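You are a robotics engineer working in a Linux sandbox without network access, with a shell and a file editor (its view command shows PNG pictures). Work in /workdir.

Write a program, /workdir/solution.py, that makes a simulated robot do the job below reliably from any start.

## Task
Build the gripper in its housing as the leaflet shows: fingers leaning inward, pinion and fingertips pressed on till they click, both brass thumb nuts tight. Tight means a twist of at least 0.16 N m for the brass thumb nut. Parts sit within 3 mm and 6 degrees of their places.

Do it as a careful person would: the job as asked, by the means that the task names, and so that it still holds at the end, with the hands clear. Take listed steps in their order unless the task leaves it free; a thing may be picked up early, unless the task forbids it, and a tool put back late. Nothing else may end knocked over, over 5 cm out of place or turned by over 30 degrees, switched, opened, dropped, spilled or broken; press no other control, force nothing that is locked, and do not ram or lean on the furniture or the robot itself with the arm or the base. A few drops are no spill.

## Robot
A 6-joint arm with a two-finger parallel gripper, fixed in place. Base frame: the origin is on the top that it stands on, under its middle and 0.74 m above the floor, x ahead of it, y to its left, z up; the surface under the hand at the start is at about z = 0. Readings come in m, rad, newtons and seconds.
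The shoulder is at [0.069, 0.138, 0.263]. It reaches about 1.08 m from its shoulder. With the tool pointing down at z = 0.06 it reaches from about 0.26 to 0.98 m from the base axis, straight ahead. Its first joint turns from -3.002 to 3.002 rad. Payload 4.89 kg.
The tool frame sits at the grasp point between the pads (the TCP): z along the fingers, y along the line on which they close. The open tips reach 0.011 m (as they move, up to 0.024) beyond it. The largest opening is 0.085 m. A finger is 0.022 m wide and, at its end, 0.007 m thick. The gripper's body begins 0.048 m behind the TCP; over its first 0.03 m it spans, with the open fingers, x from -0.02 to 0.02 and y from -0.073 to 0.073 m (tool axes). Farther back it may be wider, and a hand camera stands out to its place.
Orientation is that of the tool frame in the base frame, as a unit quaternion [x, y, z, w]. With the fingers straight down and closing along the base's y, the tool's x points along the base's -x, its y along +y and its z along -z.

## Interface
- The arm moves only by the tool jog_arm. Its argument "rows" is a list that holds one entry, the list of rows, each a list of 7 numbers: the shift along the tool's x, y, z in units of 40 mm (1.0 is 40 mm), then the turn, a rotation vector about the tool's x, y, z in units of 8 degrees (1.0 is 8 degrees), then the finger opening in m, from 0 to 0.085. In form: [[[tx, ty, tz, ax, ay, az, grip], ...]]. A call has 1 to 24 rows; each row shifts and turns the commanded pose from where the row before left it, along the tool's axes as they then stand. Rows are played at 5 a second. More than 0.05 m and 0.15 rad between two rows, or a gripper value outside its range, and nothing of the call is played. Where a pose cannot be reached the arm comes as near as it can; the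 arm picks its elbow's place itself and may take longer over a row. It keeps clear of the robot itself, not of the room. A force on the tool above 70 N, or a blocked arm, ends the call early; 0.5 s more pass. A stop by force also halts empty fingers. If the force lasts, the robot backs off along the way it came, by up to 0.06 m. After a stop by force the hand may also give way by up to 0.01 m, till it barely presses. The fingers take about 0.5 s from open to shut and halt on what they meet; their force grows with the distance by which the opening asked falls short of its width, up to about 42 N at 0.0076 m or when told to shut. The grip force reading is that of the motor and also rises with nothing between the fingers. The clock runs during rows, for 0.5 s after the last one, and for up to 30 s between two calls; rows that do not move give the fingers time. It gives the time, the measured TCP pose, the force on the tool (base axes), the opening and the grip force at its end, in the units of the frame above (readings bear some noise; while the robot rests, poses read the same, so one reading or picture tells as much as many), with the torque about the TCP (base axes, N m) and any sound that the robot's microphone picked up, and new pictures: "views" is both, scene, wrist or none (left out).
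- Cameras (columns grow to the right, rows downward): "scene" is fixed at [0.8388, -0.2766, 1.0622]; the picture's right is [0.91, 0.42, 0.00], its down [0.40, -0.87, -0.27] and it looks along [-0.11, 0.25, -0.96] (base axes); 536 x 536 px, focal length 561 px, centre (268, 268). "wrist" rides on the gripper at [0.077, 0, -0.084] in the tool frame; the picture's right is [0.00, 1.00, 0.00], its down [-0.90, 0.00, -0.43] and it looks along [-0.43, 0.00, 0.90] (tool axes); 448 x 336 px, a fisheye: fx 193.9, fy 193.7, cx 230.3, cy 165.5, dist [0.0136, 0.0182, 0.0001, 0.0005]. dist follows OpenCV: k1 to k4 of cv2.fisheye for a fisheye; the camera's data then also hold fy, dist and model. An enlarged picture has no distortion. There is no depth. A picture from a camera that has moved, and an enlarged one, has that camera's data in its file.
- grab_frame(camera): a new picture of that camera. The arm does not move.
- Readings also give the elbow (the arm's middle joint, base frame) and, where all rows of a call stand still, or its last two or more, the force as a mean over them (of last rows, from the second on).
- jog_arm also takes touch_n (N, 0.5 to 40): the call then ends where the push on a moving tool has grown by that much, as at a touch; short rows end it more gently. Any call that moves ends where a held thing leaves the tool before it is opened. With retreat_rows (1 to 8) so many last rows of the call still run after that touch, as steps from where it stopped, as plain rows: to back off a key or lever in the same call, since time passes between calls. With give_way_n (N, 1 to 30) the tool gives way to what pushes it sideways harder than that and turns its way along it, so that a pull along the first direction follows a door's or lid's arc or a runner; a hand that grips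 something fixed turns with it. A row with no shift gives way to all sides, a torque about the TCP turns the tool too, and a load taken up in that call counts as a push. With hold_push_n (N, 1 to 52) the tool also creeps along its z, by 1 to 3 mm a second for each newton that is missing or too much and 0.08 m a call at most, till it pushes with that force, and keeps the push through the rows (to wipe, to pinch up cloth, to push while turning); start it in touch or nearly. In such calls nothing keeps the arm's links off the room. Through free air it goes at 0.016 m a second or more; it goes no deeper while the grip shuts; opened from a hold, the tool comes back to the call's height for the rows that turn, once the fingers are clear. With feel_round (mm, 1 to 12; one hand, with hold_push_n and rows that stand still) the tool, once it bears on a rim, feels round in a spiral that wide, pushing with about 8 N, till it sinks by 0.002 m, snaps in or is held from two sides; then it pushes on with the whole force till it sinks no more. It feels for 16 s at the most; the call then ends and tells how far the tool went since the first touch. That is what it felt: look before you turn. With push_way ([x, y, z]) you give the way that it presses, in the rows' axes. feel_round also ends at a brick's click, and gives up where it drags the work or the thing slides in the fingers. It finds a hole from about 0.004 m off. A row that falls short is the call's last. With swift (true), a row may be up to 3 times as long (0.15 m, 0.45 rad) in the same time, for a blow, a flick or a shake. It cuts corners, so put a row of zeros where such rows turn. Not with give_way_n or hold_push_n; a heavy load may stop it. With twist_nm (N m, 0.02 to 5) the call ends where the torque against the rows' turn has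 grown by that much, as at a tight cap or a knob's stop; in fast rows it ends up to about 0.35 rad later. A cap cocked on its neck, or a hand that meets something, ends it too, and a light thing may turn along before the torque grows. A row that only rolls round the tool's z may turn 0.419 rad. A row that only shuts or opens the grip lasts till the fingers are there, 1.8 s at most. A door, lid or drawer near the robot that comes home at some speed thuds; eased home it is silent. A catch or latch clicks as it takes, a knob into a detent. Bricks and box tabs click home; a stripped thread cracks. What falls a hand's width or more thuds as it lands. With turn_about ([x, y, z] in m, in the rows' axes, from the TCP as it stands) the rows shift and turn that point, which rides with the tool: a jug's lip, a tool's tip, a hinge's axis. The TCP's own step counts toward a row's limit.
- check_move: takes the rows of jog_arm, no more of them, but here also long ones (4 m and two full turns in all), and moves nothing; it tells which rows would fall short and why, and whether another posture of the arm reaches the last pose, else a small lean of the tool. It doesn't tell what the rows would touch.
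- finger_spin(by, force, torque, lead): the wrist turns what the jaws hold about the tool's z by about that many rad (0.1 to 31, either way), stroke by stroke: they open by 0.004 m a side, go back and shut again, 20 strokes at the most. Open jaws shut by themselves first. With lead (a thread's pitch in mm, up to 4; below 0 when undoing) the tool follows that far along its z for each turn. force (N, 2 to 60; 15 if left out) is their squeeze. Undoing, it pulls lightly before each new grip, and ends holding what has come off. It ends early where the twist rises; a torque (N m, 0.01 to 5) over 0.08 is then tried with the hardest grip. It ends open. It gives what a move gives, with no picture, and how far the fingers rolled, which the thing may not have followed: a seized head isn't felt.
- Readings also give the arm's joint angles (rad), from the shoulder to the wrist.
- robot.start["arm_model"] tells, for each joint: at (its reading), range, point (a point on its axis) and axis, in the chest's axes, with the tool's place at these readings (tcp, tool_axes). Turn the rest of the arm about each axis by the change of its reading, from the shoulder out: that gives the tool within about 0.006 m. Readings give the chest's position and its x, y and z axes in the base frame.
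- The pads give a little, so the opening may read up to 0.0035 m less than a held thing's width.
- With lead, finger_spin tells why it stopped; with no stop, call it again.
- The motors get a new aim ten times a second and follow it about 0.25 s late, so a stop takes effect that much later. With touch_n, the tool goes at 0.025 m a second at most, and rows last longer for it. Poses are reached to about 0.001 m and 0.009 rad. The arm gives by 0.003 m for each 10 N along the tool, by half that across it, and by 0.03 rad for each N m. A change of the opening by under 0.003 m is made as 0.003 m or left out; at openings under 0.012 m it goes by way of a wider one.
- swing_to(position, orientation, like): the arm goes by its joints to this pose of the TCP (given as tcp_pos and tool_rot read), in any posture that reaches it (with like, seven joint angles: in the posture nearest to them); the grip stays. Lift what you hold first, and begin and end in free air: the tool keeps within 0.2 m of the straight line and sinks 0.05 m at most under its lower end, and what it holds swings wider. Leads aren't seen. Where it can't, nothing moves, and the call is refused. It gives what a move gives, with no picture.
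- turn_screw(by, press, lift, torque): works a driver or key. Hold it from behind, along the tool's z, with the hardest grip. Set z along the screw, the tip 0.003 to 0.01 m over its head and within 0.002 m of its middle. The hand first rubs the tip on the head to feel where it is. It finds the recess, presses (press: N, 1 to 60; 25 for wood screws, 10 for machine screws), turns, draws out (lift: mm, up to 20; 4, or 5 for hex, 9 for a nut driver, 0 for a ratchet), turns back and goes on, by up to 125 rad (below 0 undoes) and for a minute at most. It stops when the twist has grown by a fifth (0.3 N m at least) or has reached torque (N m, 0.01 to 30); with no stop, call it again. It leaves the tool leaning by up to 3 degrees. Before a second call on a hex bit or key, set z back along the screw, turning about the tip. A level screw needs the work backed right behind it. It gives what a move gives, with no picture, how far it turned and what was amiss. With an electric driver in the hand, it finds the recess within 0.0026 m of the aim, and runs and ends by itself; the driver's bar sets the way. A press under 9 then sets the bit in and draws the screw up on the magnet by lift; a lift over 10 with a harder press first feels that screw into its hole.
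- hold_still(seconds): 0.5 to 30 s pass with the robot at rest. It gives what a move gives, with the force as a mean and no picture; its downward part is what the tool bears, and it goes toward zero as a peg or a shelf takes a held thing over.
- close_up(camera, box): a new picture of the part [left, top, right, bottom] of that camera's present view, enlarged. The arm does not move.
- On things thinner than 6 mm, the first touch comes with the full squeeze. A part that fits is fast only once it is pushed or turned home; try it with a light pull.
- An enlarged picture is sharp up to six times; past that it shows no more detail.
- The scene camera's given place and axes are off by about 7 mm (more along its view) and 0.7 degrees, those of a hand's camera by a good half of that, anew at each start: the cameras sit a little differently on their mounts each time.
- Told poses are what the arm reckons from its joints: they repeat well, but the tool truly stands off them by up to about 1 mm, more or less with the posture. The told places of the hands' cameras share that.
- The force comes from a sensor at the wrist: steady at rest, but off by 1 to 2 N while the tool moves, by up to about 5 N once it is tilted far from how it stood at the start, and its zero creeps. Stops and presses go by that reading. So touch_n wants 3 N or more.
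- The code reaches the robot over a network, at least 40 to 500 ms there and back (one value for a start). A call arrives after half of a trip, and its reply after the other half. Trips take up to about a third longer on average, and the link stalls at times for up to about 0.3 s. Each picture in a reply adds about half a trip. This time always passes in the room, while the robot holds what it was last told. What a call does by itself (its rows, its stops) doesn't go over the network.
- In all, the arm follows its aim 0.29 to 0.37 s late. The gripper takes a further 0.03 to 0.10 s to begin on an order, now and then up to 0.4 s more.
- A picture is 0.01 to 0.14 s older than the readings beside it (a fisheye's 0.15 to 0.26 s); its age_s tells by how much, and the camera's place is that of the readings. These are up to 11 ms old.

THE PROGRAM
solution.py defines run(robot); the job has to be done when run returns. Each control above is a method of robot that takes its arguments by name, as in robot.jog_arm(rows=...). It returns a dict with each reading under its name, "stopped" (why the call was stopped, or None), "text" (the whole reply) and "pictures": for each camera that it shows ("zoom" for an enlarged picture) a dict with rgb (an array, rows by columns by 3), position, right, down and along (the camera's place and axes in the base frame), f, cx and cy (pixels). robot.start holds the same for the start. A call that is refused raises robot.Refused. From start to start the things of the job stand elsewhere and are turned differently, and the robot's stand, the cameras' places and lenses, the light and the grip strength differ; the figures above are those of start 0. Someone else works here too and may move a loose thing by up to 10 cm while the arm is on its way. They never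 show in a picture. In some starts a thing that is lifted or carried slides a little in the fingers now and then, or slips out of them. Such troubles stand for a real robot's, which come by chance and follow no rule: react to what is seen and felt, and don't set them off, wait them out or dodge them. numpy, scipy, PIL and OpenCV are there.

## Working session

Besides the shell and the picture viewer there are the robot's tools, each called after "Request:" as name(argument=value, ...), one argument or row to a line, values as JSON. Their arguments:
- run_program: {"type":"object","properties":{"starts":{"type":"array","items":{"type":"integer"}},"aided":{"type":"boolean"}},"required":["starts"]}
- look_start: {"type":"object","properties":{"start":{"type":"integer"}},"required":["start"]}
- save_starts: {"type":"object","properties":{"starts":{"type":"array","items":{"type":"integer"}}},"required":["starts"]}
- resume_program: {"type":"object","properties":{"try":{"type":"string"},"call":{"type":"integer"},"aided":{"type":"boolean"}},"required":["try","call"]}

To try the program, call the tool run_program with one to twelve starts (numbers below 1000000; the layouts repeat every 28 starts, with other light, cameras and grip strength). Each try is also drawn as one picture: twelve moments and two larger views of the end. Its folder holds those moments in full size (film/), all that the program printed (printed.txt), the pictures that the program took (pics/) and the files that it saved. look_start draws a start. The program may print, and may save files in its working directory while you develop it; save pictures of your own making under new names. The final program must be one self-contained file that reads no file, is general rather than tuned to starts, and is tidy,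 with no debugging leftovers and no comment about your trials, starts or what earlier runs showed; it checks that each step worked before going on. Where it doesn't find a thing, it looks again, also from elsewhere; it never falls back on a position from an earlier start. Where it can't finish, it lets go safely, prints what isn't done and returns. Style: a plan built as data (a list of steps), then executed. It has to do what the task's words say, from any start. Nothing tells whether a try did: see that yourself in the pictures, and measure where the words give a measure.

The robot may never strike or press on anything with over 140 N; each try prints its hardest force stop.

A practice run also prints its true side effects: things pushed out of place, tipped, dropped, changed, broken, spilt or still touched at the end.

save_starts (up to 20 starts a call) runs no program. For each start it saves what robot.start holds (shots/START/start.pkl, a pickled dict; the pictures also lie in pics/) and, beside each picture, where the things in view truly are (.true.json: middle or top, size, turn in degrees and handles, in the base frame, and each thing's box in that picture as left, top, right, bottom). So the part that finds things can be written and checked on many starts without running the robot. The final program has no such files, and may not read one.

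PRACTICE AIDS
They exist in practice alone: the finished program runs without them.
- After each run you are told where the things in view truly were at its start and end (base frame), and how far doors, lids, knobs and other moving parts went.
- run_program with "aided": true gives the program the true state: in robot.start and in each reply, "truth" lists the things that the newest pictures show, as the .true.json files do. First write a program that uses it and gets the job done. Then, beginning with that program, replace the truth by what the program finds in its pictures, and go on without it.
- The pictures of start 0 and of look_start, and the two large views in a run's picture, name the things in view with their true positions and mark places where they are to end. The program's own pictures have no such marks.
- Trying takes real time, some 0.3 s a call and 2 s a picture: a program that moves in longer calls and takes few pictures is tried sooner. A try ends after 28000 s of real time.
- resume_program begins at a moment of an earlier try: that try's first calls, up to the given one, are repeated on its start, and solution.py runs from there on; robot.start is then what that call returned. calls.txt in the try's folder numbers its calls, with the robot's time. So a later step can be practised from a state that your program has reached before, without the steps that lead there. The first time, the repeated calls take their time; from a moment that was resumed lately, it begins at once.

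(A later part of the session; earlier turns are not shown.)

```bash
cd /workdir && cat src/70_bench.py src/75_plan.py src/90_run.py dev/log.py
```

```text
# ---------------------------------------------------------------- the bench

SIGHT = unit(np.array([-0.2, 0, 1]))    # a line of sight past the fingers, in the tool frame
LEANS = [0, 0.2, *(size * 1j ** quarter for size in (0.4, 0.7) for quarter in np.arange(0, 4, 0.5))]
SURVEY = [(way * x, y, 0) for way, y in ((1, -0.05), (-1, 0.13), (1, -0.23)) for x in np.linspace(-0.33, 0.33, 5)]
FAINT, LIKELY, CLEAR = 0.3, 0.42, 0.5   # the support for a part that may be there, up to one that is
SOUGHT = (FINGER, TIP, PINION, NUT, ROLLER, SERVO, RACK, COVER)


def overlap(a, b):
    inside = a.kind.shape.distance(apply(inv(a.pose) @ b.pose, b.kind.shape.cloud))
    return inside.min() < -1.5 * MM or norm(a.middle - b.middle) < 0.01


class Bench:
    """What is known of the things on the bench, and the ways to look at them."""

    def __init__(self, arm):
        self.arm = arm
        self.housing = self.leaflet = self.held = None
        self.loose, self.fitted = [], []
        self.fallen = set()     # the kinds of which a part may lie any way up
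        self.barred = []

    @property
    def table(self):
        return self.housing.pose[2, 3]

    def fixed_bodies(self):
        return [thing.body for thing in (self.housing, self.leaflet, *self.fitted)]

    def bodies(self, but=None):
        return self.fixed_bodies() + [thing.body for thing in self.loose if thing is not but]

    def room(self, but=None):
        return Room(self.housing.pose, self.bodies(but), self.barred)

    def travel(self, goal):
        """Take the tool to a pose by a clear way; where that is narrow, go slowly and stop at a touch."""
        arm, room, opening = self.arm, self.room(), max(self.arm.gap, self.arm.opening)
        poses = room.route(arm.aim, goal, opening, self.held)
        if poses is None:
            raise Trouble("there is no clear way for the arm")
        near = [room.clearance(pose, opening, self.held, -1) < 0.012 for pose in (arm.aim, *poses)]
        for narrow, leg in groupby(range(len(poses)), lambda i: near[i] or near[i + 1]):
            stopped = arm.follow([poses[i] for i in leg], rest=2, **{"touch_n": 12} if narrow else {})
            if stopped:
                raise Trouble(f"the arm stopped on its way: {stopped}")

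    def sighting(self, point, distance, lean, roll):
        """The tool's pose that has the camera at this distance from the point.

        The lean is a complex number: radians away from the shoulder, and to the left.
        """
        outward = unit((point - SHOULDER) * (1, 1, 0))
        along = -frame(turn=np.imag(lean) * outward + np.real(lean) * cross(outward, EZ))[:3, 2]
        tool = frame(point)
        for _ in range(3):
            tool = rolled(tool[:3, 3], along, roll)
            tool[:3, 3] = point - tool[:3, :3] @ (distance * SIGHT + self.arm.mount[:3, 3])
        return tool

    def face(self, points, distance, but=None, slant=0.0):
        """Take the camera to where it sees these points best, from above or at about this slant."""
        arm, room, bodies, middle = self.arm, self.room(), self.bodies(but), points.mean(0)
        now = roll_of(arm.tool)

        def cost(tool):
            eye = apply(tool, arm.mount[:3, 3])
            return (abs(np.arccos(unit(eye - middle)[2]) - slant) + 0.3 * tilt_of(tool) + 0.06 * abs(roll_of(tool) - now)
                    + 2 * hidden(eye, points, bodies).mean())

        tools = [self.sighting(middle, distance, lean, roll) for lean in LEANS for roll in np.linspace(-2.8, 2.8, 9)]
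        tools = [tool for tool in tools if arm_points(tool) is not None]
        for tool in sorted(tools, key=cost):
            if room.clearance(tool, arm.gap, self.held) > 0.015:
                return self.travel(tool)
        raise Trouble("the camera cannot get to look there")

    def get_to_know(self):
        self.arm.opening = WIDEST
        self.find_fixtures()
        self.calibrate()
        self.survey()

    def find_fixtures(self):
        """Find the housing and the leaflet behind it; if they do not show, lift the hand and use its camera too."""
        arm = self.arm
        for attempt in range(5):
            if attempt % 2:
                arm.rise(0.06, rest=2)
            view = arm.wrist_view(np.array([0.7, 0, 0]), 0.4) if attempt in (2, 4) else arm.scene_view()
            housing = find_housing(view)
            if housing.support >= 0.4:
                ways = [(pose, find_leaflet(view, pose)) for pose in (housing.pose, housing.pose @ spin(np.pi))]
                housing.pose, self.leaflet = max(ways, key=lambda way: support(view, HOUSING.shape, way[0]) + way[1].support)
                self.housing = housing
                return
        raise Trouble("the housing is not to be seen")

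    def calibrate(self):
        """Look at the housing from all round, to learn its true pose and that of the hand's camera."""
        arm, housing, room = self.arm, self.housing, self.room()
        leaflet = inv(housing.pose) @ self.leaflet.pose
        views = []
        for lean, roll in ((0, -2.4), (0.4, -1.6), (0, -0.8), (-0.3, 0), (0, 0.8), (0.4, 1.6), (0, 2.4)):
            middle = apply(housing.pose, (0, 0, 0.07))
            tool = self.sighting(middle, 0.24, lean, roll)
            if room.clearance(tool, arm.gap) < 0.015:
                continue
            self.travel(tool)
            views.append(arm.wrist_view(middle, 0.09))
            if len(views) == 1:
                facing = spin(turn_of(housing.pose)[2])
                housing.pose = match(views[0], HOUSING, middle * (1, 1, 0), 0.045, [facing], 10 * DEG).pose
        housing.pose, arm.mount_error = fit_housing_and_mount(views, housing.pose)
        self.leaflet.pose = housing.pose @ leaflet

    def notice(self, view, least=FAINT):
        """Bring the list of loose parts up to date with a picture; those in full view need the least support."""
        view = bare = view.among(self.fixed_bodies())

        def in_full_view(thing):
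            return bare.shows(apply(thing.pose, thing.kind.shape.cloud)).mean() > 0.9

        for thing in filter(in_full_view, self.loose):
            thing.pose = fit_pose(thing.kind.shape, [view], thing.pose, ON_TABLE, 3 * MM)
            thing.support = likeness(view, thing.kind, thing.pose)
        view = view.among([thing.body for thing in self.loose if thing.support >= CLEAR])
        for kind in SOUGHT:
            rests = kind.rests if kind in self.fallen else kind.rests[:kind.usual]
            for spot in spots_for(view, kind, self.table):
                x, y, _ = apply(inv(self.housing.pose), spot)
                if -0.53 < x < 0.47 and abs(y) < WALL:
                    thing = match(view, kind, spot, 0.015 + 0.2 * kind.shape.radius, rests)
                    if self.enter(thing) and thing.support >= CLEAR:
                        view = view.among([thing.body])
        self.loose = [thing for thing in self.loose if thing.support >= least or not in_full_view(thing)]

    def enter(self, thing):
        """Add a part to the loose ones, unless something likelier has its place."""
        if thing.support < FAINT or overlap(self.housing, thing):
            return False
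        rivals = [other for other in self.loose if overlap(thing, other)]
        if any(other.support > thing.support for other in rivals):
            return False
        self.loose = [other for other in self.loose if other not in rivals] + [thing]
        return True

    def survey(self, shift=(0, 0, 0), until=None):
        """Look over the table round the housing, if wanted only till a part of some kind is seen."""
        for spot in SURVEY:
            with suppress(Trouble):
                point = apply(self.housing.pose, np.add(spot, shift))
                self.face(point[None], 0.27)
                self.notice(self.arm.wrist_view(point, 0.135))
            if any(thing.kind is until and thing.support >= CLEAR for thing in self.loose):
                return

    def inspect(self, guess, slant=0.3):
        """Look closely at a part and its neighbours; gives the part as it really lies (or None), and the picture."""
        kind, radius = guess.kind, guess.kind.shape.radius
        self.face(apply(guess.pose, kind.shape.skin[::8]), 0.2, guess, slant)
        self.notice(self.arm.wrist_view(guess.middle, 0.11), LIKELY)
        guess = min((thing for thing in self.loose if thing.kind is kind and norm(thing.middle - guess.middle) < 0.03),
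                    key=lambda thing: norm(thing.middle - guess.middle), default=guess)
        self.loose = [thing for thing in self.loose if thing is not guess]
        sure = [thing.body for thing in self.loose if thing.support >= CLEAR and not overlap(thing, guess)]
        view = self.arm.wrist_view(guess.middle, radius + 0.02).among(self.fixed_bodies() + sure)
        thing = match(view, kind, np.r_[guess.middle[:2], self.table], 0.01 + 0.1 * radius, kind.rests)
        if thing.support < CLEAR:
            return None, view
        self.loose = [other for other in self.loose if not overlap(thing, other)] + [thing]
        return thing, view

    def find(self, kind):
        """A loose part of this kind and a close picture of it."""
        for shift, slant in ((None, 0.3), ((0, 0, 0), 0.5), ((-0.1, 0.08, 0), 0), ((0.08, -0.06, 0), 0.6)):
            if shift:
                self.survey(shift, until=kind)
                self.fallen.add(kind)
            for _ in range(5):
                guesses = [thing for thing in self.loose if thing.kind is kind]
                if guesses:
                    thing, view = self.inspect(max(guesses, key=lambda thing: thing.support), slant)
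                    if thing:
                        return thing, view
        raise Trouble(f"no {kind.name} is to be seen")


# ---------------------------------------------------------------- the plan

@dataclass
class Step:
    """One part to put in. Places are in millimetres and degrees, in the housing's frame."""

    name: str
    kind: Kind
    at: tuple
    yaw: float
    depth: float                    # how high over its place it can first meet something
    fixing: str = "lay"             # lay, click or screw
    rests: float = 0                # how high over its place it rests until it is fixed
    meets: str = None               # the earlier step whose part it has to line up with
    meets_at: tuple = (0, 0, 0)     # and where, in its own frame


PLAN = [
    Step("servo", SERVO, (0, 0, 32.2), 0, 14.5),
    Step("pinion", PINION, (0, 0, 70.3), 0, 6, "click", 1.3, "servo"),
    Step("first rack", RACK, (-53, 0, 70.1), 0, 10, meets="pinion", meets_at=(53, -18, 0)),
    Step("second rack", RACK, (53, 0, 70.1), 180, 10, meets="pinion", meets_at=(53, -18, 0)),
    Step("cover plate", COVER, (0, 0, 80), 0, 12.5),
    Step("first thumb nut", NUT, (0, 46, 85), 0, 7.7, "screw", 5.7),
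    Step("second thumb nut", NUT, (0, -46, 85), 0, 7.7, "screw", 5.7),
    Step("first finger", FINGER, (-53, 0, 78.1), 0, 24.5, meets="first rack"),
    Step("second finger", FINGER, (53, 0, 78.1), 180, 24.5, meets="second rack"),
    Step("first fingertip", TIP, (-43, 0, 134), 0, 8.5, "click", 1.3, "first finger"),
    Step("second fingertip", TIP, (43, 0, 134), 0, 8.5, "click", 1.3, "second finger"),
]


# ---------------------------------------------------------------- the job

def persist(action, recover, attempts):
    """Do something, recovering from trouble between the attempts; the last trouble is passed on."""
    for attempts_left in reversed(range(attempts)):
        try:
            return action()
        except Trouble as trouble:
            print(f"Trouble: {trouble}.")
            recover()
            if not attempts_left:
                raise


def run(robot):
    bench = Bench(Arm(robot))
    builder = Builder(bench)
    try:
        persist(bench.get_to_know, lambda: None, 2)
        for step in PLAN:
            persist(lambda: builder.carry_out(step), lambda: persist(builder.hand.recover, lambda: None, 3), 6)
            print(f"The {step.name} is in.")
    except Trouble:
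        print("Not done:", ", ".join(step.name for step in PLAN if step.name not in builder.done))
    builder.hand.withdraw()


# ---- dev logging
import pickle, time, base64
np.set_printoptions(precision=2, suppress=True, linewidth=170)
LOG, CHECK, TAG = [], {}, ['']
ALLK = {k.name: k for k in (*SOUGHT, HOUSING, LEAFLET)}
class Counted:
    def __init__(self, robot, n=0):
        self.r, self.n, self.start, self.Refused, self.t = robot, n, robot.start, robot.Refused, 0
    def __getattr__(self, name):
        def f(**k):
            self.n += 1
            r = getattr(self.r, name)(**k)
            self.t = r.get('time_s', self.t); self.last = r
            if name not in ('jog_arm', 'close_up', 'grab_frame') or r['stopped'] or r.get('heard') or 'hold_push_n' in k or VERBOSE[0]:
                extra = {a: b for a, b in r.items() if a not in ('stopped', 'text', 'pictures', 'time_s', 'tcp_pos', 'tool_rot', 'force', 'torque', 'finger_gap', 'grasp_force', 'joint angles', 'elbow', 'chest position', 'chest axes', 'truth') and not a.startswith(('joints allow', 'stopped in'))}
                if name != 'close_up': print(f'   #{self.n} {name}', {a: b for a, b in k.items() if a != 'rows'}, '|', str(r['stopped']).split('; the commanded')[0], '|', extra, 'z %.1f' % (r['tcp_pos'][2] * 1000), 'F', r['force'], 'gap %.1f' % (r['finger_gap'] * 1000))
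            return r
        return f
VERBOSE = [False]
_wv = Arm.wrist_view
def _logged(self, point, radius):
    import sys
    v = _wv(self, point, radius)
    f = sys._getframe(1); tag = f.f_code.co_name + '<' + f.f_back.f_code.co_name.replace('g', '', f.f_back.f_code.co_name == 'g')
    LOG.append(dict(rgb=v.rgb, camera=v.camera, focal=v.focal, centre=v.centre + 0.5, tool=self.tool, gap=self.gap, t=self.robot.t, n=self.robot.n, tag=tag, step=TAG[0]))
    return v
Arm.wrist_view = _logged
def six(p): return np.r_[p[:3, 3] / MM, turn_of(p) / DEG]
def pack(t): return t and (t.kind.name, t.pose, t.support)
def unpack(t): return t and Thing(ALLK[t[0]], t[1], t[2])
def checkpoint(w, name):
    b, a = w.bench, w.arm
    CHECK[name] = pickle.dumps(dict(n=a.robot.n, housing=pack(b.housing), leaflet=pack(b.leaflet), held=pack(b.held), loose=[pack(t) for t in b.loose],
        seats={k: (s, pack(t)) for k, (s, t) in w.done.items()}, fallen=[k.name for k in b.fallen], grip=w.hand.grip and vars(w.hand.grip),
        arm={k: v for k, v in vars(a).items() if k not in ('robot', 'lens')}, lens={**a.lens, 'rgb': np.zeros((336, 448, 0))}))
    print(f'== {name} call {a.robot.n} t {a.robot.t} cpu {time.process_time():.0f}')
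def restore(robot, blob):
    c = pickle.loads(base64.b64decode(blob))
    a = Arm.__new__(Arm); vars(a).update(c['arm']); a.robot = Counted(robot, c['n']); a.lens = c['lens']
    b = Bench(a); w = Builder(b)
    b.housing, b.leaflet, b.held, b.loose = unpack(c['housing']), unpack(c['leaflet']), unpack(c['held']), [unpack(t) for t in c['loose']]
    w.done = {k: (s, unpack(t)) for k, (s, t) in c['seats'].items()}; b.fitted = [t for _, t in w.done.values()]
    b.fallen = {ALLK[k] for k in c['fallen']}; w.hand.grip = c['grip'] and Grip(**c['grip'])
    return w
def dump(**k):
    pickle.dump(dict(views=LOG, check=CHECK, **k), open('log.pkl', 'wb'))
def after(cls, name):
    def deco(f):
        orig = getattr(cls, name)
        def g(self, *a, **k):
            pre = self.bench.held.pose if name == 'see_held' else None
            r = orig(self, *a, **k)
            try: f(self, r, *a[:f.__code__.co_argcount - 2 - (name == 'see_held')], **({'pre': pre} if name == 'see_held' else {}))
            except Exception as e: print('HOOK', name, repr(e))
            return r
        setattr(cls, name, g)
    return deco
@after(Hand, 'see_held')
def _(self, r, pre):
    h = self.bench.held; LOG[-1].update(kind=h.kind.name, before=pre, after=h.pose)
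    if apart(h.pose,pre)[0]>0.8*MM or apart(h.pose,pre)[1]>DEG: print('   SLID', np.r_[(h.pose - pre)[:3, 3] / MM, turn_of(h.pose @ inv(pre)) / DEG], 'q %.2f gap %.1f' % (h.support, self.arm.gap / MM), 'pic', len(LOG) - 1)
@after(Hand, 'take')
def _(self, r, thing, grip, view):
    h = self.bench.held; pass
    print('   took w%.0f tilt %.0f' % (grip.width / MM, tilt_of(self.arm.tool) / DEG), np.r_[(h.pose - grip.hold)[:3, 3] / MM, turn_of(h.pose @ inv(grip.hold)) / DEG], 'q %.2f gap %.1f' % (h.support, self.arm.gap / MM), 'pic', len(LOG) - 1)
@after(Builder, 'line_up')
def _(self, seen, step, seat): print('   lined', six(inv(seen) @ self.hand.carried.pose), 'seen', six(inv(seat) @ seen)[:3], 'pic', len(LOG) - 1)
@after(Builder, 'enter')
def _(self, seen, step, seat): self.seat = inv(self.leeway(step, self.bench.housing.pose @ frame(np.multiply(step.at, MM), step.yaw * DEG * EZ))) @ seat; print('   entered', six(inv(seen) @ self.hand.carried.pose))
@after(Builder, 'press')
def _(self, r, seen): print('   pressed', r, six(inv(seen) @ self.hand.carried.pose)[:3])
@after(Builder, 'screw')
def _(self, r, seen): print('   screwed', r, '%.1f' % (seen / MM))
@after(Builder, 'measure')
def _(self, r, t): LOG[-1].update(found=pack(t)); print('   measured', six(inv(self.seat) @ t.pose), 'q %.2f' % t.support, 'pic', len(LOG) - 1)
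@after(Bench, 'inspect')
def _(self, r, guess):
    t = r[0]; LOG[-1].update(found=pack(t))
    print('   inspect', guess.kind.name, 'q %.2f' % guess.support, '->', t and '%.2f %s up %.2f' % (t.support, (t.middle / MM).round(), t.pose[2, 2]), 'pic', len(LOG) - 1)
def show_loose(b):
    print('loose:', '; '.join('%s %.2f (%.0f %.0f)' % (t.kind.name[-5:], t.support, *t.middle[:2] / MM) for t in b.loose if t.kind is not ROLLER))
@after(Bench, 'calibrate')
def _(self, r): print('housing', six(self.housing.pose), 'mount', six(self.arm.mount_error))
_co = Builder.carry_out
def _carry(self, step):
    if step.name in self.done: return
    TAG[0] = step.name
    if not CHECK: show_loose(self.bench)
    if step.name not in CHECK: checkpoint(self, step.name)
    return _co(self, step)
Builder.carry_out = _carry
_run, _B = run, Builder
def run(robot):
    import sys, io, traceback
    g = globals(); keep = []; out, buf = sys.stdout, io.StringIO(); sys.stdout = buf
    try:
        if 'BLOB' in g:
            w = restore(robot, BLOB); keep.append(w); w.bench.get_to_know = lambda: None
            g['Arm'], g['Bench'], g['Builder'] = (lambda r: w.arm), (lambda a: w.bench), (lambda b: w)
            _run(robot)
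        else:
            g['Builder'] = lambda b: keep.append(_B(b)) or keep[0]
            _run(Counted(robot))
    except Exception: print('CRASH', traceback.format_exc()[-900:])
    finally:
        sys.stdout = out; open('full.txt', 'w').write(buf.getvalue())
        print('\n'.join(l for l in buf.getvalue().split('\n') if not l.startswith(('   ', '==', 'The ', 'loose', 'housing')) or 'SLID' in l)[-1200:], 'done', len(keep[0].done))
        b = keep[0].bench
        dump(H=b.housing and b.housing.pose, L=b.leaflet and b.leaflet.pose, E=b.arm.mount_error)
```

```bash
cd /workdir && cat src/80_work.py
```

```text
# ---------------------------------------------------------------- handling the parts

SQUEEZE = 8 * MM    # the opening asked falls short of the width by this much
RIM = 0.08          # the height of the housing's walls
PITCH = 1 * MM      # of the studs' thread
TIGHT = 0.25        # N m, well over the least that counts as tight

# How far a pose may be off in a fit: three shifts and three turns.
NEARLY_KNOWN = (MM, MM, MM, 0.1 * DEG, 0.1 * DEG, 0.3 * DEG)
ABOUT_TO_TAKE = (3 * MM, 3 * MM, 0.5 * MM, 1e-5, 1e-5, 5 * DEG)
HELD = (0.5 * MM, 0.2 * MM, 0.5 * MM, 0.03 * DEG, 0.05 * DEG, 0.2 * DEG)
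SLID = (2 * MM, 0.2 * MM, 3 * MM, 0.03 * DEG, 3 * DEG, 0.2 * DEG)
PUT_IN = (2 * MM, 2 * MM, 2 * MM, 0.1 * DEG, 0.1 * DEG, 2 * DEG)
ASKEW = (4 * MM, 4 * MM, 4 * MM, 5 * DEG, 5 * DEG, 5 * DEG)


class Hand:
    """Takes parts, carries them and sets them down."""

    def __init__(self, bench):
        self.bench, self.arm = bench, bench.arm
        self.grip = None

    @property
    def carried(self):
        """The held part, with its pose in the base frame."""
        return Thing(self.bench.held.kind, self.arm.tool @ self.bench.held.pose)

    def tool_for(self, pose):
        return pose @ inv(self.bench.held.pose)

    def is_holding(self):
        return -4 * MM < self.arm.gap - self.grip.width < 2.5 * MM

    def fetch(self, thing, view, seat):
        """Take a part so that it can go on its seat, first moving it to a better place if need be."""
        bench, kind = self.bench, thing.kind
        for _ in range(5):
            grip, pose = next_move(thing, seat, bench.room(but=thing))
            self.take(thing, grip, view)
            if pose is None:
                return
            thing, view = bench.inspect(self.set_down(pose))
            if not thing:
                thing, view = bench.find(kind)
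        raise Trouble(f"the {kind.name} does not come to lie handy")

    def take(self, thing, grip, top_view):
        bench, arm, kind = self.bench, self.arm, thing.kind
        arm.opening, self.grip = grip.wide, grip
        bench.barred.append(grip.tool_for(thing.pose))
        bench.travel(raised(grip.tool_for(thing.pose), HOVER))
        view = arm.wrist_view(thing.middle, kind.shape.radius + 0.012).among(bench.bodies(but=thing))
        pose = fit_pose(kind.shape, [top_view, view], thing.pose, ABOUT_TO_TAKE, 1.5 * MM)
        if support(view, kind.shape, pose) < 0.35:
            raise Trouble(f"the {kind.name} is not where it was")
        if arm.move(grip.tool_for(pose), rest=1, touch_n=8):
            raise Trouble(f"the hand met something on its way to the {kind.name}")
        arm.set_fingers(max(0, grip.width - SQUEEZE))
        if not self.is_holding():
            raise Trouble(f"the fingers did not close on the {kind.name}")
        bench.loose.remove(thing)
        bench.barred.clear()
        hold = grip.hold.copy()
        hold[[0, 2], 3] = (inv(arm.tool) @ pose)[[0, 2], 3]
        bench.held = Thing(kind, hold)
        if arm.rise(HOVER, rest=1):
            raise Trouble(f"the {kind.name} did not come up")
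        self.see_held()

    def see_held(self):
        """Learn from a picture how the part lies in the fingers, also if it has slid."""
        arm, held, shape = self.arm, self.bench.held, self.bench.held.kind.shape
        if not self.is_holding():
            raise Trouble(f"the {held.kind.name} has left the fingers")
        view = arm.wrist_view(self.carried.middle, shape.radius + 0.01).among(self.bench.fixed_bodies())
        known = self.carried.pose
        options = [(0, known), (0, fit_pose(shape, [view], known, HELD, MM, arm.tool, MM))]
        for x, z in product((0, -3 * MM, 3 * MM), (0, -3 * MM, 3 * MM, 6 * MM)):
            pose = fit_pose(shape, [view], arm.tool @ frame((x, 0, z)) @ held.pose, SLID, 1.5 * MM, arm.tool, MM)
            options.append((0.12 + 15 * apart(pose, known)[0], pose))
        _, pose = max(options, key=lambda option: support(view, shape, option[1]) - option[0])
        held.pose, held.support = inv(arm.tool) @ pose, support(view, shape, pose)
        if held.support < 0.3:
            raise Trouble(f"it is not clear how the {held.kind.name} lies in the fingers")

    def let_go(self, opening):
        """Open the fingers; gives the part as it was left."""
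        thing = self.carried
        self.arm.set_fingers(opening)
        self.bench.held = None
        return thing

    def set_down(self, pose):
        """Set the held part on the table; gives it as a loose part."""
        bench, arm, kind = self.bench, self.arm, self.bench.held.kind
        thing = Thing(kind, pose)
        bench.travel(self.tool_for(raised(pose, CRUISE)))
        bench.notice(arm.wrist_view(thing.middle, 0.08).among([self.carried.body]), LIKELY)
        room = bench.room()
        if min(room.gap_to(*thing.body), room.gap_to(hand_solid(round(self.grip.wide / MM)), self.tool_for(pose))) < 0:
            raise Trouble(f"the spot for the {kind.name} is taken")
        bench.travel(self.tool_for(raised(pose, 0.025)))
        self.see_held()
        arm.move(self.tool_for(raised(pose, 8 * MM)), touch_n=5)
        arm.move(self.tool_for(raised(pose, -4 * MM)), step=2 * MM, touch_n=3)
        if self.carried.middle[2] - thing.middle[2] > 6 * MM:
            raise Trouble(f"something is in the way of the {kind.name}")
        self.let_go(self.grip.wide)
        bench.loose.append(thing)
        arm.rise(HOVER)
        return thing

    def put_aside(self):
        """Set the held part down on a free spot."""
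        bench, kind, room = self.bench, self.bench.held.kind, self.bench.room()
        grip = replace(self.grip, hold=bench.held.pose)
        spots = free_spots(room, self.carried.middle * (1, 1, 0), kind.shape.radius)
        pose = next(places_for(kind, grip, spots, room), None)
        if pose is None:
            raise Trouble(f"there is no place to set the {kind.name} down")
        self.set_down(pose)

    def recover(self):
        """After a mishap: get clear, and be rid of what is held, or note where it may have fallen."""
        bench, arm = self.bench, self.arm
        arm.follow([], rest=2)
        if bench.held and not self.is_holding():
            kind, below = bench.held.kind, np.r_[self.carried.middle[:2], bench.table]
            bench.fallen.add(kind)
            bench.loose.append(Thing(kind, frame(below) @ kind.rests[0]))
            bench.held = None
        if not bench.held and self.grip:
            arm.set_fingers(max(arm.opening, self.grip.loose))
        if arm.tool[2, 3] < bench.table + 0.2:
            arm.move(within_reach(raised(arm.tool, HOVER)), touch_n=15)
        if bench.held:
            self.put_aside()

    def withdraw(self):
        """End with empty fingers, high over the work; what is still held is first lowered till it bears."""
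        arm = self.arm
        with suppress(Trouble):
            if self.bench.held:
                arm.rise(self.bench.table - arm.tool[2, 3], touch_n=4)
                self.let_go(self.grip.wide)
            arm.move(within_reach(raised(arm.tool, max(0, 0.3 - arm.tool[2, 3]))))


class Builder:
    """Carries out the steps of the plan."""

    def __init__(self, bench):
        self.bench, self.arm, self.hand = bench, bench.arm, Hand(bench)
        self.done = {}          # for each step: where its part was meant to go, and the part
        self.misplaced = None   # a part that lies wrongly in the housing, and a picture of it

    def carry_out(self, step):
        bench, hand = self.bench, self.hand
        place = bench.housing.pose @ frame(np.multiply(step.at, MM), step.yaw * DEG * EZ)
        found, self.misplaced = self.misplaced or bench.find(step.kind), None
        hand.fetch(*found, place)
        _, twin = best_seat(step.kind, hand.grip, place, bench.room()) or (0, None)
        if twin is None:
            raise Trouble(f"the hand has no room to put the {step.name} in")
        seat = self.leeway(step, place) @ twin
        self.arm.clicked = False
        seen = self.enter(step, seat)
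        if step.fixing == "screw":
            fixed = self.screw(self.height_over(seen))
        else:
            fixed = step.fixing == "lay" or self.press(seen)
        thing = hand.let_go(max(self.arm.gap, hand.grip.loose))
        thing.pose = seat if step.fixing == "screw" else seat @ inv(seen) @ thing.pose
        self.confirm(step, thing, twin, fixed)

    def leeway(self, step, place):
        """The shift by which the part that this one has to meet lies off its own place."""
        if not step.meets:
            return np.eye(4)
        meant, other = self.done[step.meets]
        point = apply(place, np.multiply(step.meets_at, MM))
        return frame((apply(other.pose @ inv(meant), point) - point) * (1, 1, 0))

    def housing_shift(self, view, thing):
        """How far the housing seems to be off its known pose in a picture that also shows this part."""
        housing = self.bench.housing.pose
        view = view.among([other.body for other in (*self.bench.fitted, thing)])
        return fit_pose(HOUSING.shape, [view], housing, NEARLY_KNOWN, 1.5 * MM) @ inv(housing)

    def housing_view(self):
        return self.arm.wrist_view(apply(self.bench.housing.pose, (0, 0, 0.07)), 0.085)

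    def height_over(self, seat):
        return self.hand.carried.pose[2, 3] - seat[2, 3]

    def line_up(self, step, seat):
        """Bring the held part to just over its seat; gives the seat as the camera sees it from there."""
        bench, arm, hand, corners = self.bench, self.arm, self.hand, step.kind.shape.corners
        bench.travel(hand.tool_for(raised(seat, max(step.depth * MM, bench.table + RIM - seat[2, 3]) + 0.018)))
        for tries in range(5):
            hand.see_held()
            if tries < 2:
                seen = self.housing_shift(self.housing_view(), hand.carried) @ seat
            goal = raised(seen, (step.depth + 3) * MM)
            off = apply(hand.carried.pose, corners) - apply(goal, corners)
            if tries and norm(off[:, :2], axis=1).max() < (0.35 + 0.1 * tries) * MM:
                break
            tool = part_way(arm.tool, hand.tool_for(goal), 0.7 if tries and abs(off).max() < 1.5 * MM else 1)
            above = raised(tool, max(4 * MM, off[:, 2].mean()))
            if arm.move(above, above, tool, rest=2, touch_n=5):
                raise Trouble(f"the {step.name} met something over its place")
        return seen

    def enter(self, step, seat):
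        """Lower the held part till it rests in its place; push a tight fit on, and feel round on a rim."""
        arm, hand = self.arm, self.hand
        caught = (step.rests + min(2.5, (step.depth - step.rests) / 2)) * MM
        for width in (2, 3.5):
            seen = self.line_up(step, seat)
            arm.move(hand.tool_for(raised(seen, -4 * MM)), step=2 * MM, touch_n=4)
            pushes = [{}] * (step.fixing == "click") + [{"feel_round": width}]
            for push in pushes:
                if self.height_over(seen) > caught and not arm.clicked:
                    self.push(12, **push)
            if not hand.is_holding():
                raise Trouble(f"the {step.name} has left the fingers")
            if self.height_over(seen) < caught or arm.clicked:
                return seen
            arm.rise(0.012)
        raise Trouble(f"the {step.name} does not go in")

    def push(self, *forces, **feeling):
        """Push along the tool with these forces in turn, till something clicks; then ease off."""
        arm = self.arm
        for force in forces:
            if not arm.clicked:
                arm.follow([], rest=3, hold_push_n=force, **feeling)
        arm.follow([], rest=3, hold_push_n=2)

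    def press(self, seat):
        """Push the held part till it clicks, and take back what the push has shifted it sideways."""
        arm = self.arm
        if not arm.clicked:
            self.push(10, 14, 18, 22, 25)
        off = (self.hand.carried.pose - seat)[:3, 3] * (1, 1, 0)
        if arm.clicked and norm(off) > 0.8 * MM:
            arm.move(frame(-off) @ arm.tool, rest=2, touch_n=8)
        return arm.clicked

    def press_from_above(self, thing):
        """Push on top of a part with shut fingers till it clicks."""
        arm, shape = self.arm, thing.kind.shape
        top = apply(thing.pose, shape.corners[:, 2].max() * EZ)
        tool = rolled(top + finger_reach(0) * EZ, -EZ, roll_of(arm.tool))
        arm.opening = 0
        self.bench.travel(raised(tool, 0.02))
        arm.move(raised(tool, -4 * MM), step=3 * MM, touch_n=4)
        self.push(15, 25, 35)
        return arm.clicked

    def screw(self, height):
        """Turn the nut between the fingers down its stud, by about this height; tells whether it came tight."""
        arm = self.arm
        level = arm.tool[2, 3]
        lowest = level - max(height, 0) - 1.5 * MM
        while level > lowest + 0.1 * MM:
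            by = min(31, 2 * np.pi * (level - lowest) / PITCH)
            reply = arm.call("finger_spin", by=by, force=20, torque=TIGHT, lead=PITCH / MM)
            arm.aim, arm.opening = arm.tool, arm.gap
            if reply["stopped"]:
                return "twist" in reply["stopped"]
            level -= max(reply["fingers rolled"], 1) / (2 * np.pi) * PITCH
            if abs(level - arm.tool[2, 3]) > 0.7 * MM:
                arm.rise(level - arm.tool[2, 3], rest=1)
        return False

    def regrip(self, thing):
        """Bring the open fingers round a part in the housing again, as they held it before."""
        bench, arm, grip = self.bench, self.arm, self.hand.grip
        arm.opening = grip.loose
        bench.travel(raised(grip.tool_for(thing.pose), 0.025))
        if arm.move(grip.tool_for(thing.pose), rest=1, touch_n=8):
            raise Trouble(f"the hand met something on its way back to the {thing.kind.name}")

    def screw_on(self, thing, place):
        """Go back to a nut that is on its stud, and turn it further."""
        self.regrip(thing)
        return self.screw(thing.pose[2, 3] - place[2, 3])

    def shift(self, thing, place):
        """Go back to a part that is in but off to one side, and slide it to its place."""
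        arm, grip = self.arm, self.hand.grip
        self.regrip(thing)
        arm.set_fingers(grip.width - SQUEEZE)
        arm.move(grip.tool_for(raised(place, (thing.pose - place)[2, 3])), rest=2, touch_n=10)
        arm.set_fingers(grip.loose)
        thing.pose = arm.tool @ grip.hold

    def measure(self, thing):
        """Draw back from a part in the housing and look at it from two sides; gives the picture from above."""
        bench, arm, shape = self.bench, self.arm, thing.kind.shape
        arm.rise(0.03, rest=2)
        bench.loose.append(thing)
        views = []
        for from_above in (False, True):
            if from_above:
                bench.face(apply(thing.pose, shape.skin[::8]), 0.17, but=thing)
            shift = self.housing_shift(self.housing_view(), thing)
            views.append(arm.wrist_view(thing.middle, shape.radius + 0.01).moved(inv(shift)).among(bench.fixed_bodies()))
        bench.loose.remove(thing)

        def borne_out(pose):
            return np.mean([support(view, shape, pose) for view in views])

        poses = [fit_pose(shape, views, raised(thing.pose, up * MM), PUT_IN, 1.5 * MM) for up in (0, 3)]
        if max(map(borne_out, poses)) < 0.45:
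            poses += [fit_pose(shape, views, raised(thing.pose, up * MM), ASKEW, 5 * MM) for up in (0, 5, 10)]
        thing.pose = max(poses, key=borne_out)
        thing.support = borne_out(thing.pose)
        return views[-1]

    def confirm(self, step, thing, place, fixed):
        """Check that the part sits in its place and is fixed, and see to what lacks; else have it taken out."""
        bench = self.bench
        for remedies_left in (3, 2, 1, 0):
            view = self.measure(thing)
            if thing.support < 0.3 and not self.arm.clicked:
                bench.fallen.add(step.kind)
                raise Trouble(f"the {step.name} is not to be seen in the housing")
            off = inv(place) @ thing.pose
            aside, turned = norm(off[:2, 3]), tilt_of(off) if step.kind.fold > 2 else norm(turn_of(off))
            in_line = aside < (1.8 if remedies_left > 1 else 2.7) * MM and turned < 4 * DEG
            if fixed and (in_line and off[2, 3] < 2 * MM or self.arm.clicked and not remedies_left):
                bench.fitted.append(thing)
                self.done[step.name] = place, thing
                return
            bench.loose.append(thing)
            astray = aside > 5 * MM or turned > 8 * DEG or off[2, 3] > (step.rests + 2) * MM
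            if not remedies_left or astray and not self.arm.clicked:
                break
            with suppress(Trouble):
                if not in_line:
                    self.shift(thing, place)
                elif step.fixing == "screw":
                    fixed = self.screw_on(thing, place)
                elif step.fixing == "click":
                    fixed = self.press_from_above(thing)
            bench.loose.remove(thing)
        self.misplaced = thing, view
        raise Trouble(f"the {step.name} does not sit right")
```

```bash
cd /workdir && cat runs/028_start30/full.txt | cut -c1-220; cat dev/ed.py dev/show.py dev/dbg.py build.sh
```

```text
housing [ 650.4   324.86    1.02   -0.     -0.02 -135.52] mount [-0.36  0.31 -4.38 -0.24 -0.32  0.46]
loose: inion 0.61 (857 458); servo 0.87 (683 437); rack 0.71 (570 446); b nut 0.78 (475 161); b nut 0.79 (442 188); rack 0.80 (502 65); plate 0.75 (565 203); plate 0.34 (457 -141); inger 0.82 (904 399); ertip 0.62 (722 3
== servo call 46 t 107.1 cpu 31
   inspect servo q 0.49 -> 0.78 [683. 437.  23.] up 1.00 pic 23
   took w20 tilt 0 [ 0.23 -0.03 -0.46 -0.    0.01  0.09] q 0.71 gap 20.0 pic 25
   #62 jog_arm {'touch_n': 3} | stopped in row 6: the force on the tool changed by as much as was asked | {} z 46.0 F [0.1, 0.2, 0.6] gap 20.0
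   inspect servo q 0.62 -> 0.58 [465. 349.  21.] up 0.00 pic 29
   SLID [-0.83  0.02  2.66  0.   -1.39  0.01] q 0.49 gap 20.0 pic 31
   took w20 tilt 45 [-0.55  0.02  2.93  0.   -1.39  0.01] q 0.49 gap 20.0 pic 31
   #79 jog_arm {'touch_n': 3} | stopped in row 6: the force on the tool changed by as much as was asked | {} z 39.8 F [0.2, 0.3, 0.8] gap 20.0
   inspect servo q 0.31 -> 0.67 [457. 346.  21.] up -0.00 pic 35
   took w20 tilt 45 [-0.44 -0.01 -0.05  0.    0.    0.  ] q 0.82 gap 20.0 pic 37
   #97 jog_arm {'touch_n': 3} | stopped in row 7: the force on the tool changed by as much as was asked | {} z 40.9 F [-0.2, 0.7, 0.8] gap 20.0
   inspect servo q 0.68 -> 0.73 [459. 348.  23.] up 1.00 pic 41
   took w40 tilt 0 [-0.38 -0.22 -0.    0.    0.01 -0.03] q 0.76 gap 40.0 pic 43
   lined [-0.1  -0.11 17.82  0.08 -0.22  0.04] seen [-0.49 -0.19 -0.23] pic 47
   #116 jog_arm {'touch_n': 4} | stopped in row 11: the force on the tool changed by as much as was asked | {} z 80.5 F [-0.1, 0.1, 0.6] gap 40.0
   entered [-0.32 -0.27  0.03  0.06 -0.2   0.01]
   measured [-0.06 -0.42 -0.58  0.07 -0.2  -0.16] q 0.79 pic 51
The servo is in.
== pinion call 124 t 266.3 cpu 56
   inspect pinion q 0.75 -> 0.84 [857. 457.   6.] up 1.00 pic 53
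   took w39 tilt 0 [ 0.58 -0.27 -0.29 -0.   -0.   -0.12] q 0.85 gap 39.2 pic 55
CRASH room.clearance(pose, opening, self.held, -1) < 0.012 for pose in (arm.aim, *poses)]
            ~~~~~~~~~~~~~~^^^^^^^^^^^^^^^^^^^^^^^^^^^^^^
  File "solution.py", line 938, in clearance
    links_free = np.minimum(self.tree.query(links, distance_upper_bound=0.1)[0], links[:, 2] - self.table)
                            ~~~~~~~~~~~~~~~^^^^^^^^^^^^^^^^^^^^^^^^^^^^^^^^^
    d, i = super().query(x, k, eps, p, distance_upper_bound, workers)
           ~~~~~~~~~~~~~^^^^^^^^^^^^^^^^^^^^^^^^^^^^^^^^^^^^^^^^^^^^^
  File "scipy/spatial/_ckdtree.pyx", line 787, in scipy.spatial._ckdtree.cKDTree.query
  File "scipy/spatial/_ckdtree.pyx", line 1619, in scipy.spatial._ckdtree.num_points
ValueError: x must consist of vectors of length 3 but has shape (1,)

def sub(f,a,b,n=1):
    f='/workdir/src/'+[x for x in __import__('os').listdir('/workdir/src') if x.startswith(str(f).zfill(2))][0]
    s=open(f).read(); assert s.count(a)>=1,(f,a); assert n==0 or s.count(a)==1,('many',f,a); open(f,'w').write(s.replace(a,b))
def between(f,a,b,new):
    f='/workdir/src/'+[x for x in __import__('os').listdir('/workdir/src') if x.startswith(str(f).zfill(2))][0]
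    s=open(f).read(); i=s.index(a); j=s.index(b,i+1) if b else len(s); open(f,'w').write(s[:i]+new+s[j:])
from dbg import *
# show.py run first last [cols]  : views with their fits
d=load(sys.argv[1]); K={k.name:k for k in (*SOUGHT,)}
idx=[int(a) for a in sys.argv[2].split(',')] if len(sys.argv)>2 else None
if idx is None:
    for i,m in enumerate(d['views']): print(i,m['tag'].replace('<_',' ').split(' ')[0][:14]+':'+m['step'][:1]+m['step'][-3:],end=' | ')
else:
    T=[]
    for i in idx:
        v,m=d['V'][i],d['views'][i]; it=[]
        if 'after' in m: it=[(K[m['kind']].shape,m['tool']@m['after'])]
        elif m.get('found'): it=[(K[m['found'][0]].shape,m['found'][1])]
        T.append(overlay(v,it,text=f"{i} {m['tag']}"))
    sheet(T,'/tmp/m.png',int(sys.argv[3]) if len(sys.argv)>3 else 3)
import pickle, numpy as np, cv2, json, time, sys
from PIL import Image
from sol import *
np.set_printoptions(precision=2,suppress=True,linewidth=170)
def overlay(view,items,scale=1,text=''):
    im=cv2.resize(view.rgb,None,fx=scale,fy=scale,interpolation=cv2.INTER_CUBIC).copy()
    for sh,pose in items:
        for u in view.pixels(apply(pose,sh.points[edges_in(view,sh,pose)])):
            x,y=np.round((u+.5)*scale-.5).astype(int); im[y:y+1,x:x+1]=(0,255,0)
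    cv2.putText(im,text,(3,14),0,0.45,(255,0,0),1)
    return im
def sheet(tiles,out,cols,size=None):
    size=size or tiles[0].shape[0]
    tiles=[cv2.resize(t,(size,size),interpolation=cv2.INTER_AREA) if t.shape[:2]!=(size,size) else t for t in tiles]
    while len(tiles)%cols: tiles.append(tiles[0]*0)
    Image.fromarray(np.vstack([np.hstack(tiles[i:i+cols]) for i in range(0,len(tiles),cols)])).save(out)
def load(run):
    d=pickle.load(open(f'/workdir/runs/{run}/log.pkl','rb'))
    d['V']=[View(v['rgb'],v['camera'],v['focal'],v['centre'],[(hand_solid(round(v['gap']/MM),camera=False),v['tool'])]) for v in d['views']]
    return d
def resid(view,shape,pose):
    ch=edges_in(view,shape,pose); px,n=view.outline(shape,pose,ch); m,w=view.find_edges(px,n,2.5); return np.median(abs(m[w>0.3]))*view.pixel_size(apply(pose,shape.middle))*1000
KINDS=(SERVO,PINION,RACK,COVER,NUT,FINGER,TIP)
def truth(layout):
    tr={}
    for c in('scene','wrist'):
        for x in json.load(open(f'/workdir/shots/{layout%28}/pics/000_{c}.true.json'))['things']: tr[x['name'],tuple(x['centre'])]=x
    return list(tr.values())
NAME={'servo':SERVO,'toothed rack':RACK,'gripper finger':FINGER,'cover plate':COVER,'pinion':PINION,'fingertip':TIP,'brass thumb nut':NUT,'roller':ROLLER}
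def true_thing(x,off=0):
    k=NAME[x['name']]; rest=k.rests[1 if x['tilt']>45 else 0]
    p=spin((x['yaw']+off)*DEG)@rest; m=apply(p,k.shape.middle)
    return Thing(k,frame((x['centre'][0]-m[0],x['centre'][1]-m[1],x['foot_top_z'][0]))@p)
#!/bin/bash
cd /workdir; cat src/[0-9]*.py > dev/sol.py
if [ -n "$1" ]; then cat dev/sol.py "$@" > solution.py; else cp dev/sol.py solution.py; fi
```

```bash
cd /workdir && cat runs/027_start21/full.txt | cut -c1-200; ls runs/027_start21
```

```text
loose: inger 0.81 (121 766); servo 0.84 (55 710); inger 0.75 (128 561); ertip 0.64 (181 610); b nut 0.72 (155 657); inion 0.66 (29 557); plate 0.80 (224 530); rack 0.80 (338 377); plate 0.31 (424 223)
== servo call 46 t 0 cpu 1
   inspect servo q 0.84 -> 0.63 [ 54. 711.  22.] up 1.00 pic 1
   took w40 tilt 0 [-0.4   0.18  0.46  0.    0.01 -0.05] q 0.86 gap 40.0 pic 3
   lined [-0.36 -0.28 17.91  0.09  0.18 -0.17] seen [ 0.16  0.28 -0.1 ] pic 9
   #66 jog_arm {'touch_n': 5} | stopped in row 8: the force on the tool changed by as much as was asked | {} z 80.4 F [0.3, 0.9, 1.4] gap 40.0
   entered [-0.23 -0.09  0.36 -0.26 -0.01  0.36]
   measured [ 0.18 -0.21  0.61 -0.25 -0.    0.25] q 0.84 pic 13
The servo is in.
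== pinion call 73 t 179.9 cpu 6
   inspect pinion q 0.91 -> 0.88 [ 29. 557.   5.] up 1.00 pic 15
   took w39 tilt 0 [-0.17  0.11  0.08 -0.   -0.    0.17] q 0.87 gap 39.1 pic 17
   lined [ 0.21  0.4   8.79 -0.17  0.08 -0.17] seen [ 0.07  0.15 -0.09] pic 22
   #92 jog_arm {'touch_n': 5} | stopped in row 5: the force on the tool changed by as much as was asked | {} z 96.7 F [0.4, 0.2, 1.1] gap 39.1
   entered [-0.7   0.01  1.83  0.1  -0.34  0.38]
   #93 jog_arm {'hold_push_n': 10} | None | {'mean force': [-0.31, -1.77, 8.59]} z 96.4 F [-0.5, -2.0, 10.8] gap 39.1
   #94 jog_arm {'hold_push_n': 14} | None | {'mean force': [0.26, -1.53, 12.33]} z 96.1 F [0.5, -1.5, 13.0] gap 39.1
   #95 jog_arm {'hold_push_n': 18} | None | {'mean force': [-0.77, -1.16, 16.47], 'heard': 'snap'} z 95.1 F [-1.2, -1.6, 17.0] gap 39.1
   #96 jog_arm {'hold_push_n': 2} | None | {'mean force': [1.0, 0.24, 5.63]} z 95.1 F [0.8, 0.0, 2.7] gap 39.1
   pressed True [-0.45 -0.55  0.23]
   measured [-0.23  0.15  0.41  0.2   0.02  0.34] q 0.86 pic 26
The pinion is in.
== first rack call 103 t 238.0 cpu 10
   inspect rack q 0.77 -> 0.78 [338. 377.  16.] up 1.00 pic 28
   took w12 tilt 0 [-0.14  0.   -0.18  0.   -0.    0.04] q 0.86 gap 12.0 pic 30
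   lined [ 0.19  0.04 12.84 -0.13 -0.03 -0.09] seen [ 0.27 -0.15 -0.14] pic 34
   #121 jog_arm {'touch_n': 5} | stopped in row 6: the force on the tool changed by as much as was asked | {} z 107.7 F [0.7, 0.8, 0.7] gap 12.0
   entered [-0.54  0.29  0.69  0.27 -0.01 -0.1 ]
   measured [ 0.08  0.59  0.39  0.26 -0.01 -0.21] q 0.89 pic 38
The first rack is in.
== second rack call 129 t 295.5 cpu 15
   inspect rack q 0.75 -> 0.75 [344. 647.  16.] up 1.00 pic 40
   took w12 tilt 0 [ 0.28  0.16 -0.26 -0.   -0.    0.09] q 0.73 gap 12.0 pic 42
   lined [ 0.22 -0.08 13.1  -0.03 -0.57 -0.26] seen [-0.29 -0.28 -0.18] pic 48
   #149 jog_arm {'touch_n': 5} | stopped in row 6: the force on the tool changed by as much as was asked | {} z 107.7 F [0.7, 0.9, 0.8] gap 12.0
   entered [0.52 0.12 0.82 0.09 0.11 0.2 ]
   measured [-0.18 -0.23  0.33  0.09  0.06  0.16] q 0.85 pic 52
The second rack is in.
== cover plate call 157 t 347.3 cpu 20
   inspect cover plate q 0.88 -> 0.87 [224. 530.   9.] up 1.00 pic 54
   took w16 tilt 0 [-0.49 -0.02  0.42  0.   -0.    0.09] q 0.74 gap 16.1 pic 56
   lined [ 0.3  -0.12 15.98 -0.16  0.34 -0.21] seen [-0.18 -0.22 -0.03] pic 63
   #180 jog_arm {'touch_n': 5} | stopped in row 7: the force on the tool changed by as much as was asked | {} z 113.3 F [0.1, -0.2, 0.3] gap 16.1
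   entered [ 0.71  0.35  0.21  0.25 -0.05  0.25]
   measured [-0.17 -0.59  0.17  0.2  -0.06  0.04] q 0.81 pic 67
The cover plate is in.
== first thumb nut call 187 t 400.9 cpu 25
   inspect thumb nut q 0.79 -> 0.81 [155. 658.   7.] up 1.00 pic 69
   took w22 tilt 15 [ 0.55 -0.01  0.58 -0.    0.    0.  ] q 0.75 gap 20.8 pic 71
   #202 jog_arm {'touch_n': 3} | stopped in row 7: the force on the tool changed by as much as was asked | {} z 28.8 F [1.0, 0.7, 0.4] gap 20.8
   inspect thumb nut q 0.76 -> 0.81 [ 81. 661.   7.] up 1.00 pic 75
   took w22 tilt 0 [ 0.34 -0.03 -0.2   0.   -0.   -0.  ] q 0.71 gap 20.8 pic 77
   lined [ 0.27  0.18 10.78 -0.05 -0.02 -0.09] seen [ 0.14  0.18 -0.09] pic 81
   #220 jog_arm {'touch_n': 5} | stopped in row 4: the force on the tool changed by as much as was asked | {} z 117.6 F [0.1, 0.2, 0.3] gap 20.8
   entered [-0.7   0.23  6.37 -0.09  0.07 -0.01]
   #221 finger_spin {'by': 31, 'force': 20, 'torque': 0.25, 'lead': 1.0} | None | {'mean force': [-0.17, 0.34, -0.67], 'fingers rolled': 18.5, 'strokes': 7} z 115.7 F [0.0, 0.1, -0.8] gap 31.9
   #222 finger_spin {'by': 31, 'force': 20, 'torque': 0.25, 'lead': 1.0} | None | {'mean force': [-0.19, -0.28, -0.45], 'fingers rolled': 15.708, 'strokes': 6} z 112.8 F [-0.2, -0.1, -0.8] gap 31.9
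   #223 finger_spin {'by': np.float64(17.37696214835542), 'force': 20, 'torque': 0.25, 'lead': 1.0} | the twist at the wrist rose to the torque asked for | {'mean force': [0.35, -0.17, -0.31], 'finger
   screwed True 1.1
   measured [ 0.07  0.03 -0.37 -0.   -0.    0.19] q 0.76 pic 85
The first thumb nut is in.
== second thumb nut call 230 t 643.2 cpu 41
   inspect thumb nut q 0.79 -> 0.75 [-17. 460.   7.] up 1.00 pic 87
   took w22 tilt 0 [ 0.09 -0.13 -0.73 -0.    0.    0.  ] q 0.80 gap 22.1 pic 89
   lined [-0.13 -0.09 10.74  0.04 -0.16 -0.11] seen [ 0.14 -0.28 -0.04] pic 96
   #252 jog_arm {'touch_n': 5} | stopped in row 4: the force on the tool changed by as much as was asked | {} z 117.1 F [0.2, 0.1, 1.2] gap 22.1
   entered [-0.57  0.51  6.36  0.14  0.34  0.22]
   #253 finger_spin {'by': 31, 'force': 20, 'torque': 0.25, 'lead': 1.0} | None | {'mean force': [-0.04, 0.27, 0.36], 'fingers rolled': 18.675, 'strokes': 7} z 113.2 F [0.1, 0.0, 0.6] gap 32.9
   #254 finger_spin {'by': np.float64(22.993148198998078), 'force': 20, 'torque': 0.25, 'lead': 1.0} | None | {'mean force': [0.38, 0.46, 0.42], 'fingers rolled': 15.708, 'strokes': 6} z 110.2 F [0.5,
   #255 finger_spin {'by': np.float64(4.150129925166756), 'force': 20, 'torque': 0.25, 'lead': 1.0} | the twist at the wrist rose to the torque asked for | {'mean force': [0.93, 0.61, 0.65], 'fingers 
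   screwed True -1.6
   measured [-0.06 -0.05  0.34 -0.   -0.    0.29] q 0.76 pic 100
The second thumb nut is in.
== first finger call 262 t 852.7 cpu 48
   inspect finger q 0.63 -> 0.75 [121. 766.  32.] up 1.00 pic 102
   took w19 tilt 0 [ 0.03 -0.13 -0.2   0.    0.    0.  ] q 0.72 gap 19.2 pic 104
   lined [ 0.17  0.04 27.56  0.23 -0.08  0.18] seen [-0.23  0.01 -0.03] pic 108
   #278 jog_arm {'touch_n': 5} | stopped in row 11: the force on the tool changed by as much as was asked | {} z 139.7 F [0.1, 0.2, 1.0] gap 18.7
   entered [-0.21 -0.55 -0.29  0.16  0.01  0.23]
   measured [ 0.16  0.18 -0.04  0.13  0.04  0.15] q 0.63 pic 112
The first finger is in.
== second finger call 286 t 898.1 cpu 52
   inspect finger q 0.59 -> 0.65 [128. 560.  32.] up 1.00 pic 114
   took w19 tilt 0 [-0.15 -0.09 -0.1   0.    0.   -0.02] q 0.76 gap 19.2 pic 116
   lined [-0.05 -0.03 27.03  0.02  0.4  -0.15] seen [ 0.16 -0.33  0.34] pic 123
   #310 jog_arm {'touch_n': 5} | stopped in row 11: the force on the tool changed by as much as was asked | {} z 140.7 F [0.8, 0.2, 1.2] gap 19.2
   entered [ 0.71  0.87  0.21  0.   -0.34 -0.12]
   measured [ 0.17  0.58  0.23 -0.02 -0.32 -0.34] q 0.77 pic 127
The second finger is in.
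== first fingertip call 318 t 960.0 cpu 57
   inspect fingertip q 0.48 -> 0.79 [181. 609.   8.] up -0.00 pic 129
   took w23 tilt 25 [ 0.71  0.04 -0.17  0.   -0.    0.01] q 0.57 gap 22.3 pic 131
   SLID [-1.46 -0.46  1.54 -0.   -0.91 -0.05] q 0.62 gap 22.3 pic 133
   #335 jog_arm {'touch_n': 3} | stopped in row 7: the force on the tool changed by as much as was asked | {} z 28.3 F [-0.5, -0.5, 0.6] gap 22.3
   inspect fingertip q 0.61 -> 0.82 [109. 600.   8.] up -0.00 pic 135
   took w19 tilt 45 [-0.15 -0.    0.58 -0.    0.    0.  ] q 0.76 gap 18.4 pic 137
   SLID [-1.21 -0.    0.86 -0.   -0.85  0.02] q 0.81 gap 18.4 pic 139
   #354 jog_arm {'touch_n': 3} | stopped in row 6: the force on the tool changed by as much as was asked | {} z 32.8 F [-1.7, 0.0, 1.7] gap 18.4
   inspect fingertip q 0.56 -> 0.52 [111. 602.  11.] up 1.00 pic 141
   took w19 tilt 0 [ 0.01 -0.02  0.62  0.    0.01 -0.05] q 0.79 gap 18.4 pic 143
   lined [ 0.27 -0.03 12.02 -0.1  -0.21  0.09] seen [ 0.1  -0.2  -0.07] pic 147
   #373 jog_arm {'touch_n': 5} | stopped in row 5: the force on the tool changed by as much as was asked | {} z 172.9 F [0.3, -0.2, 1.3] gap 19.2
   #374 jog_arm {'hold_push_n': 12, 'feel_round': 2} | stopped in row 3: it sank and bears again, or is held from two sides | {'mean force': [0.45, -0.57, 7.33], 'the tool went since the first touch':
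   #375 jog_arm {'hold_push_n': 2} | None | {'mean force': [0.1, 0.17, 2.07]} z 166.4 F [0.1, 0.0, 2.4] gap 18.7
   entered [-2.04  0.14 -0.27 -0.09  0.09 -1.33]
   #376 jog_arm {'hold_push_n': 2} | None | {'mean force': [0.21, 0.19, 2.22]} z 166.4 F [0.3, 0.1, 2.4] gap 18.7
   pressed True [-2.04  0.14 -0.27]
   measured [-2.16  0.73 -0.8  -0.08  0.07 -1.26] q 0.54 pic 151
Trouble: the first fingertip does not sit right.
   took w19 tilt 0 [-0.09  0.1   0.56  0.    0.    0.02] q 0.85 gap 19.2 pic 153
   #395 jog_arm {'touch_n': 5} | stopped in row 4: the force on the tool changed by as much as was asked | {} z 189.1 F [0.1, 0.3, -0.6] gap 19.2
Trouble: the first fingertip met something over its place.
Trouble: the spot for the fingertip is taken.
Trouble: the spot for the fingertip is taken.
Trouble: the spot for the fingertip is taken.
Not done: first fingertip, second fingertip
   #408 jog_arm {'touch_n': 4} | stopped in row 2: the force on the tool changed by as much as was asked | {} z 87.9 F [0.7, 0.3, 1.6] gap 18.7
calls.txt
film
film.png
full.txt
log.pkl
pics
printed.txt
solution.py
```

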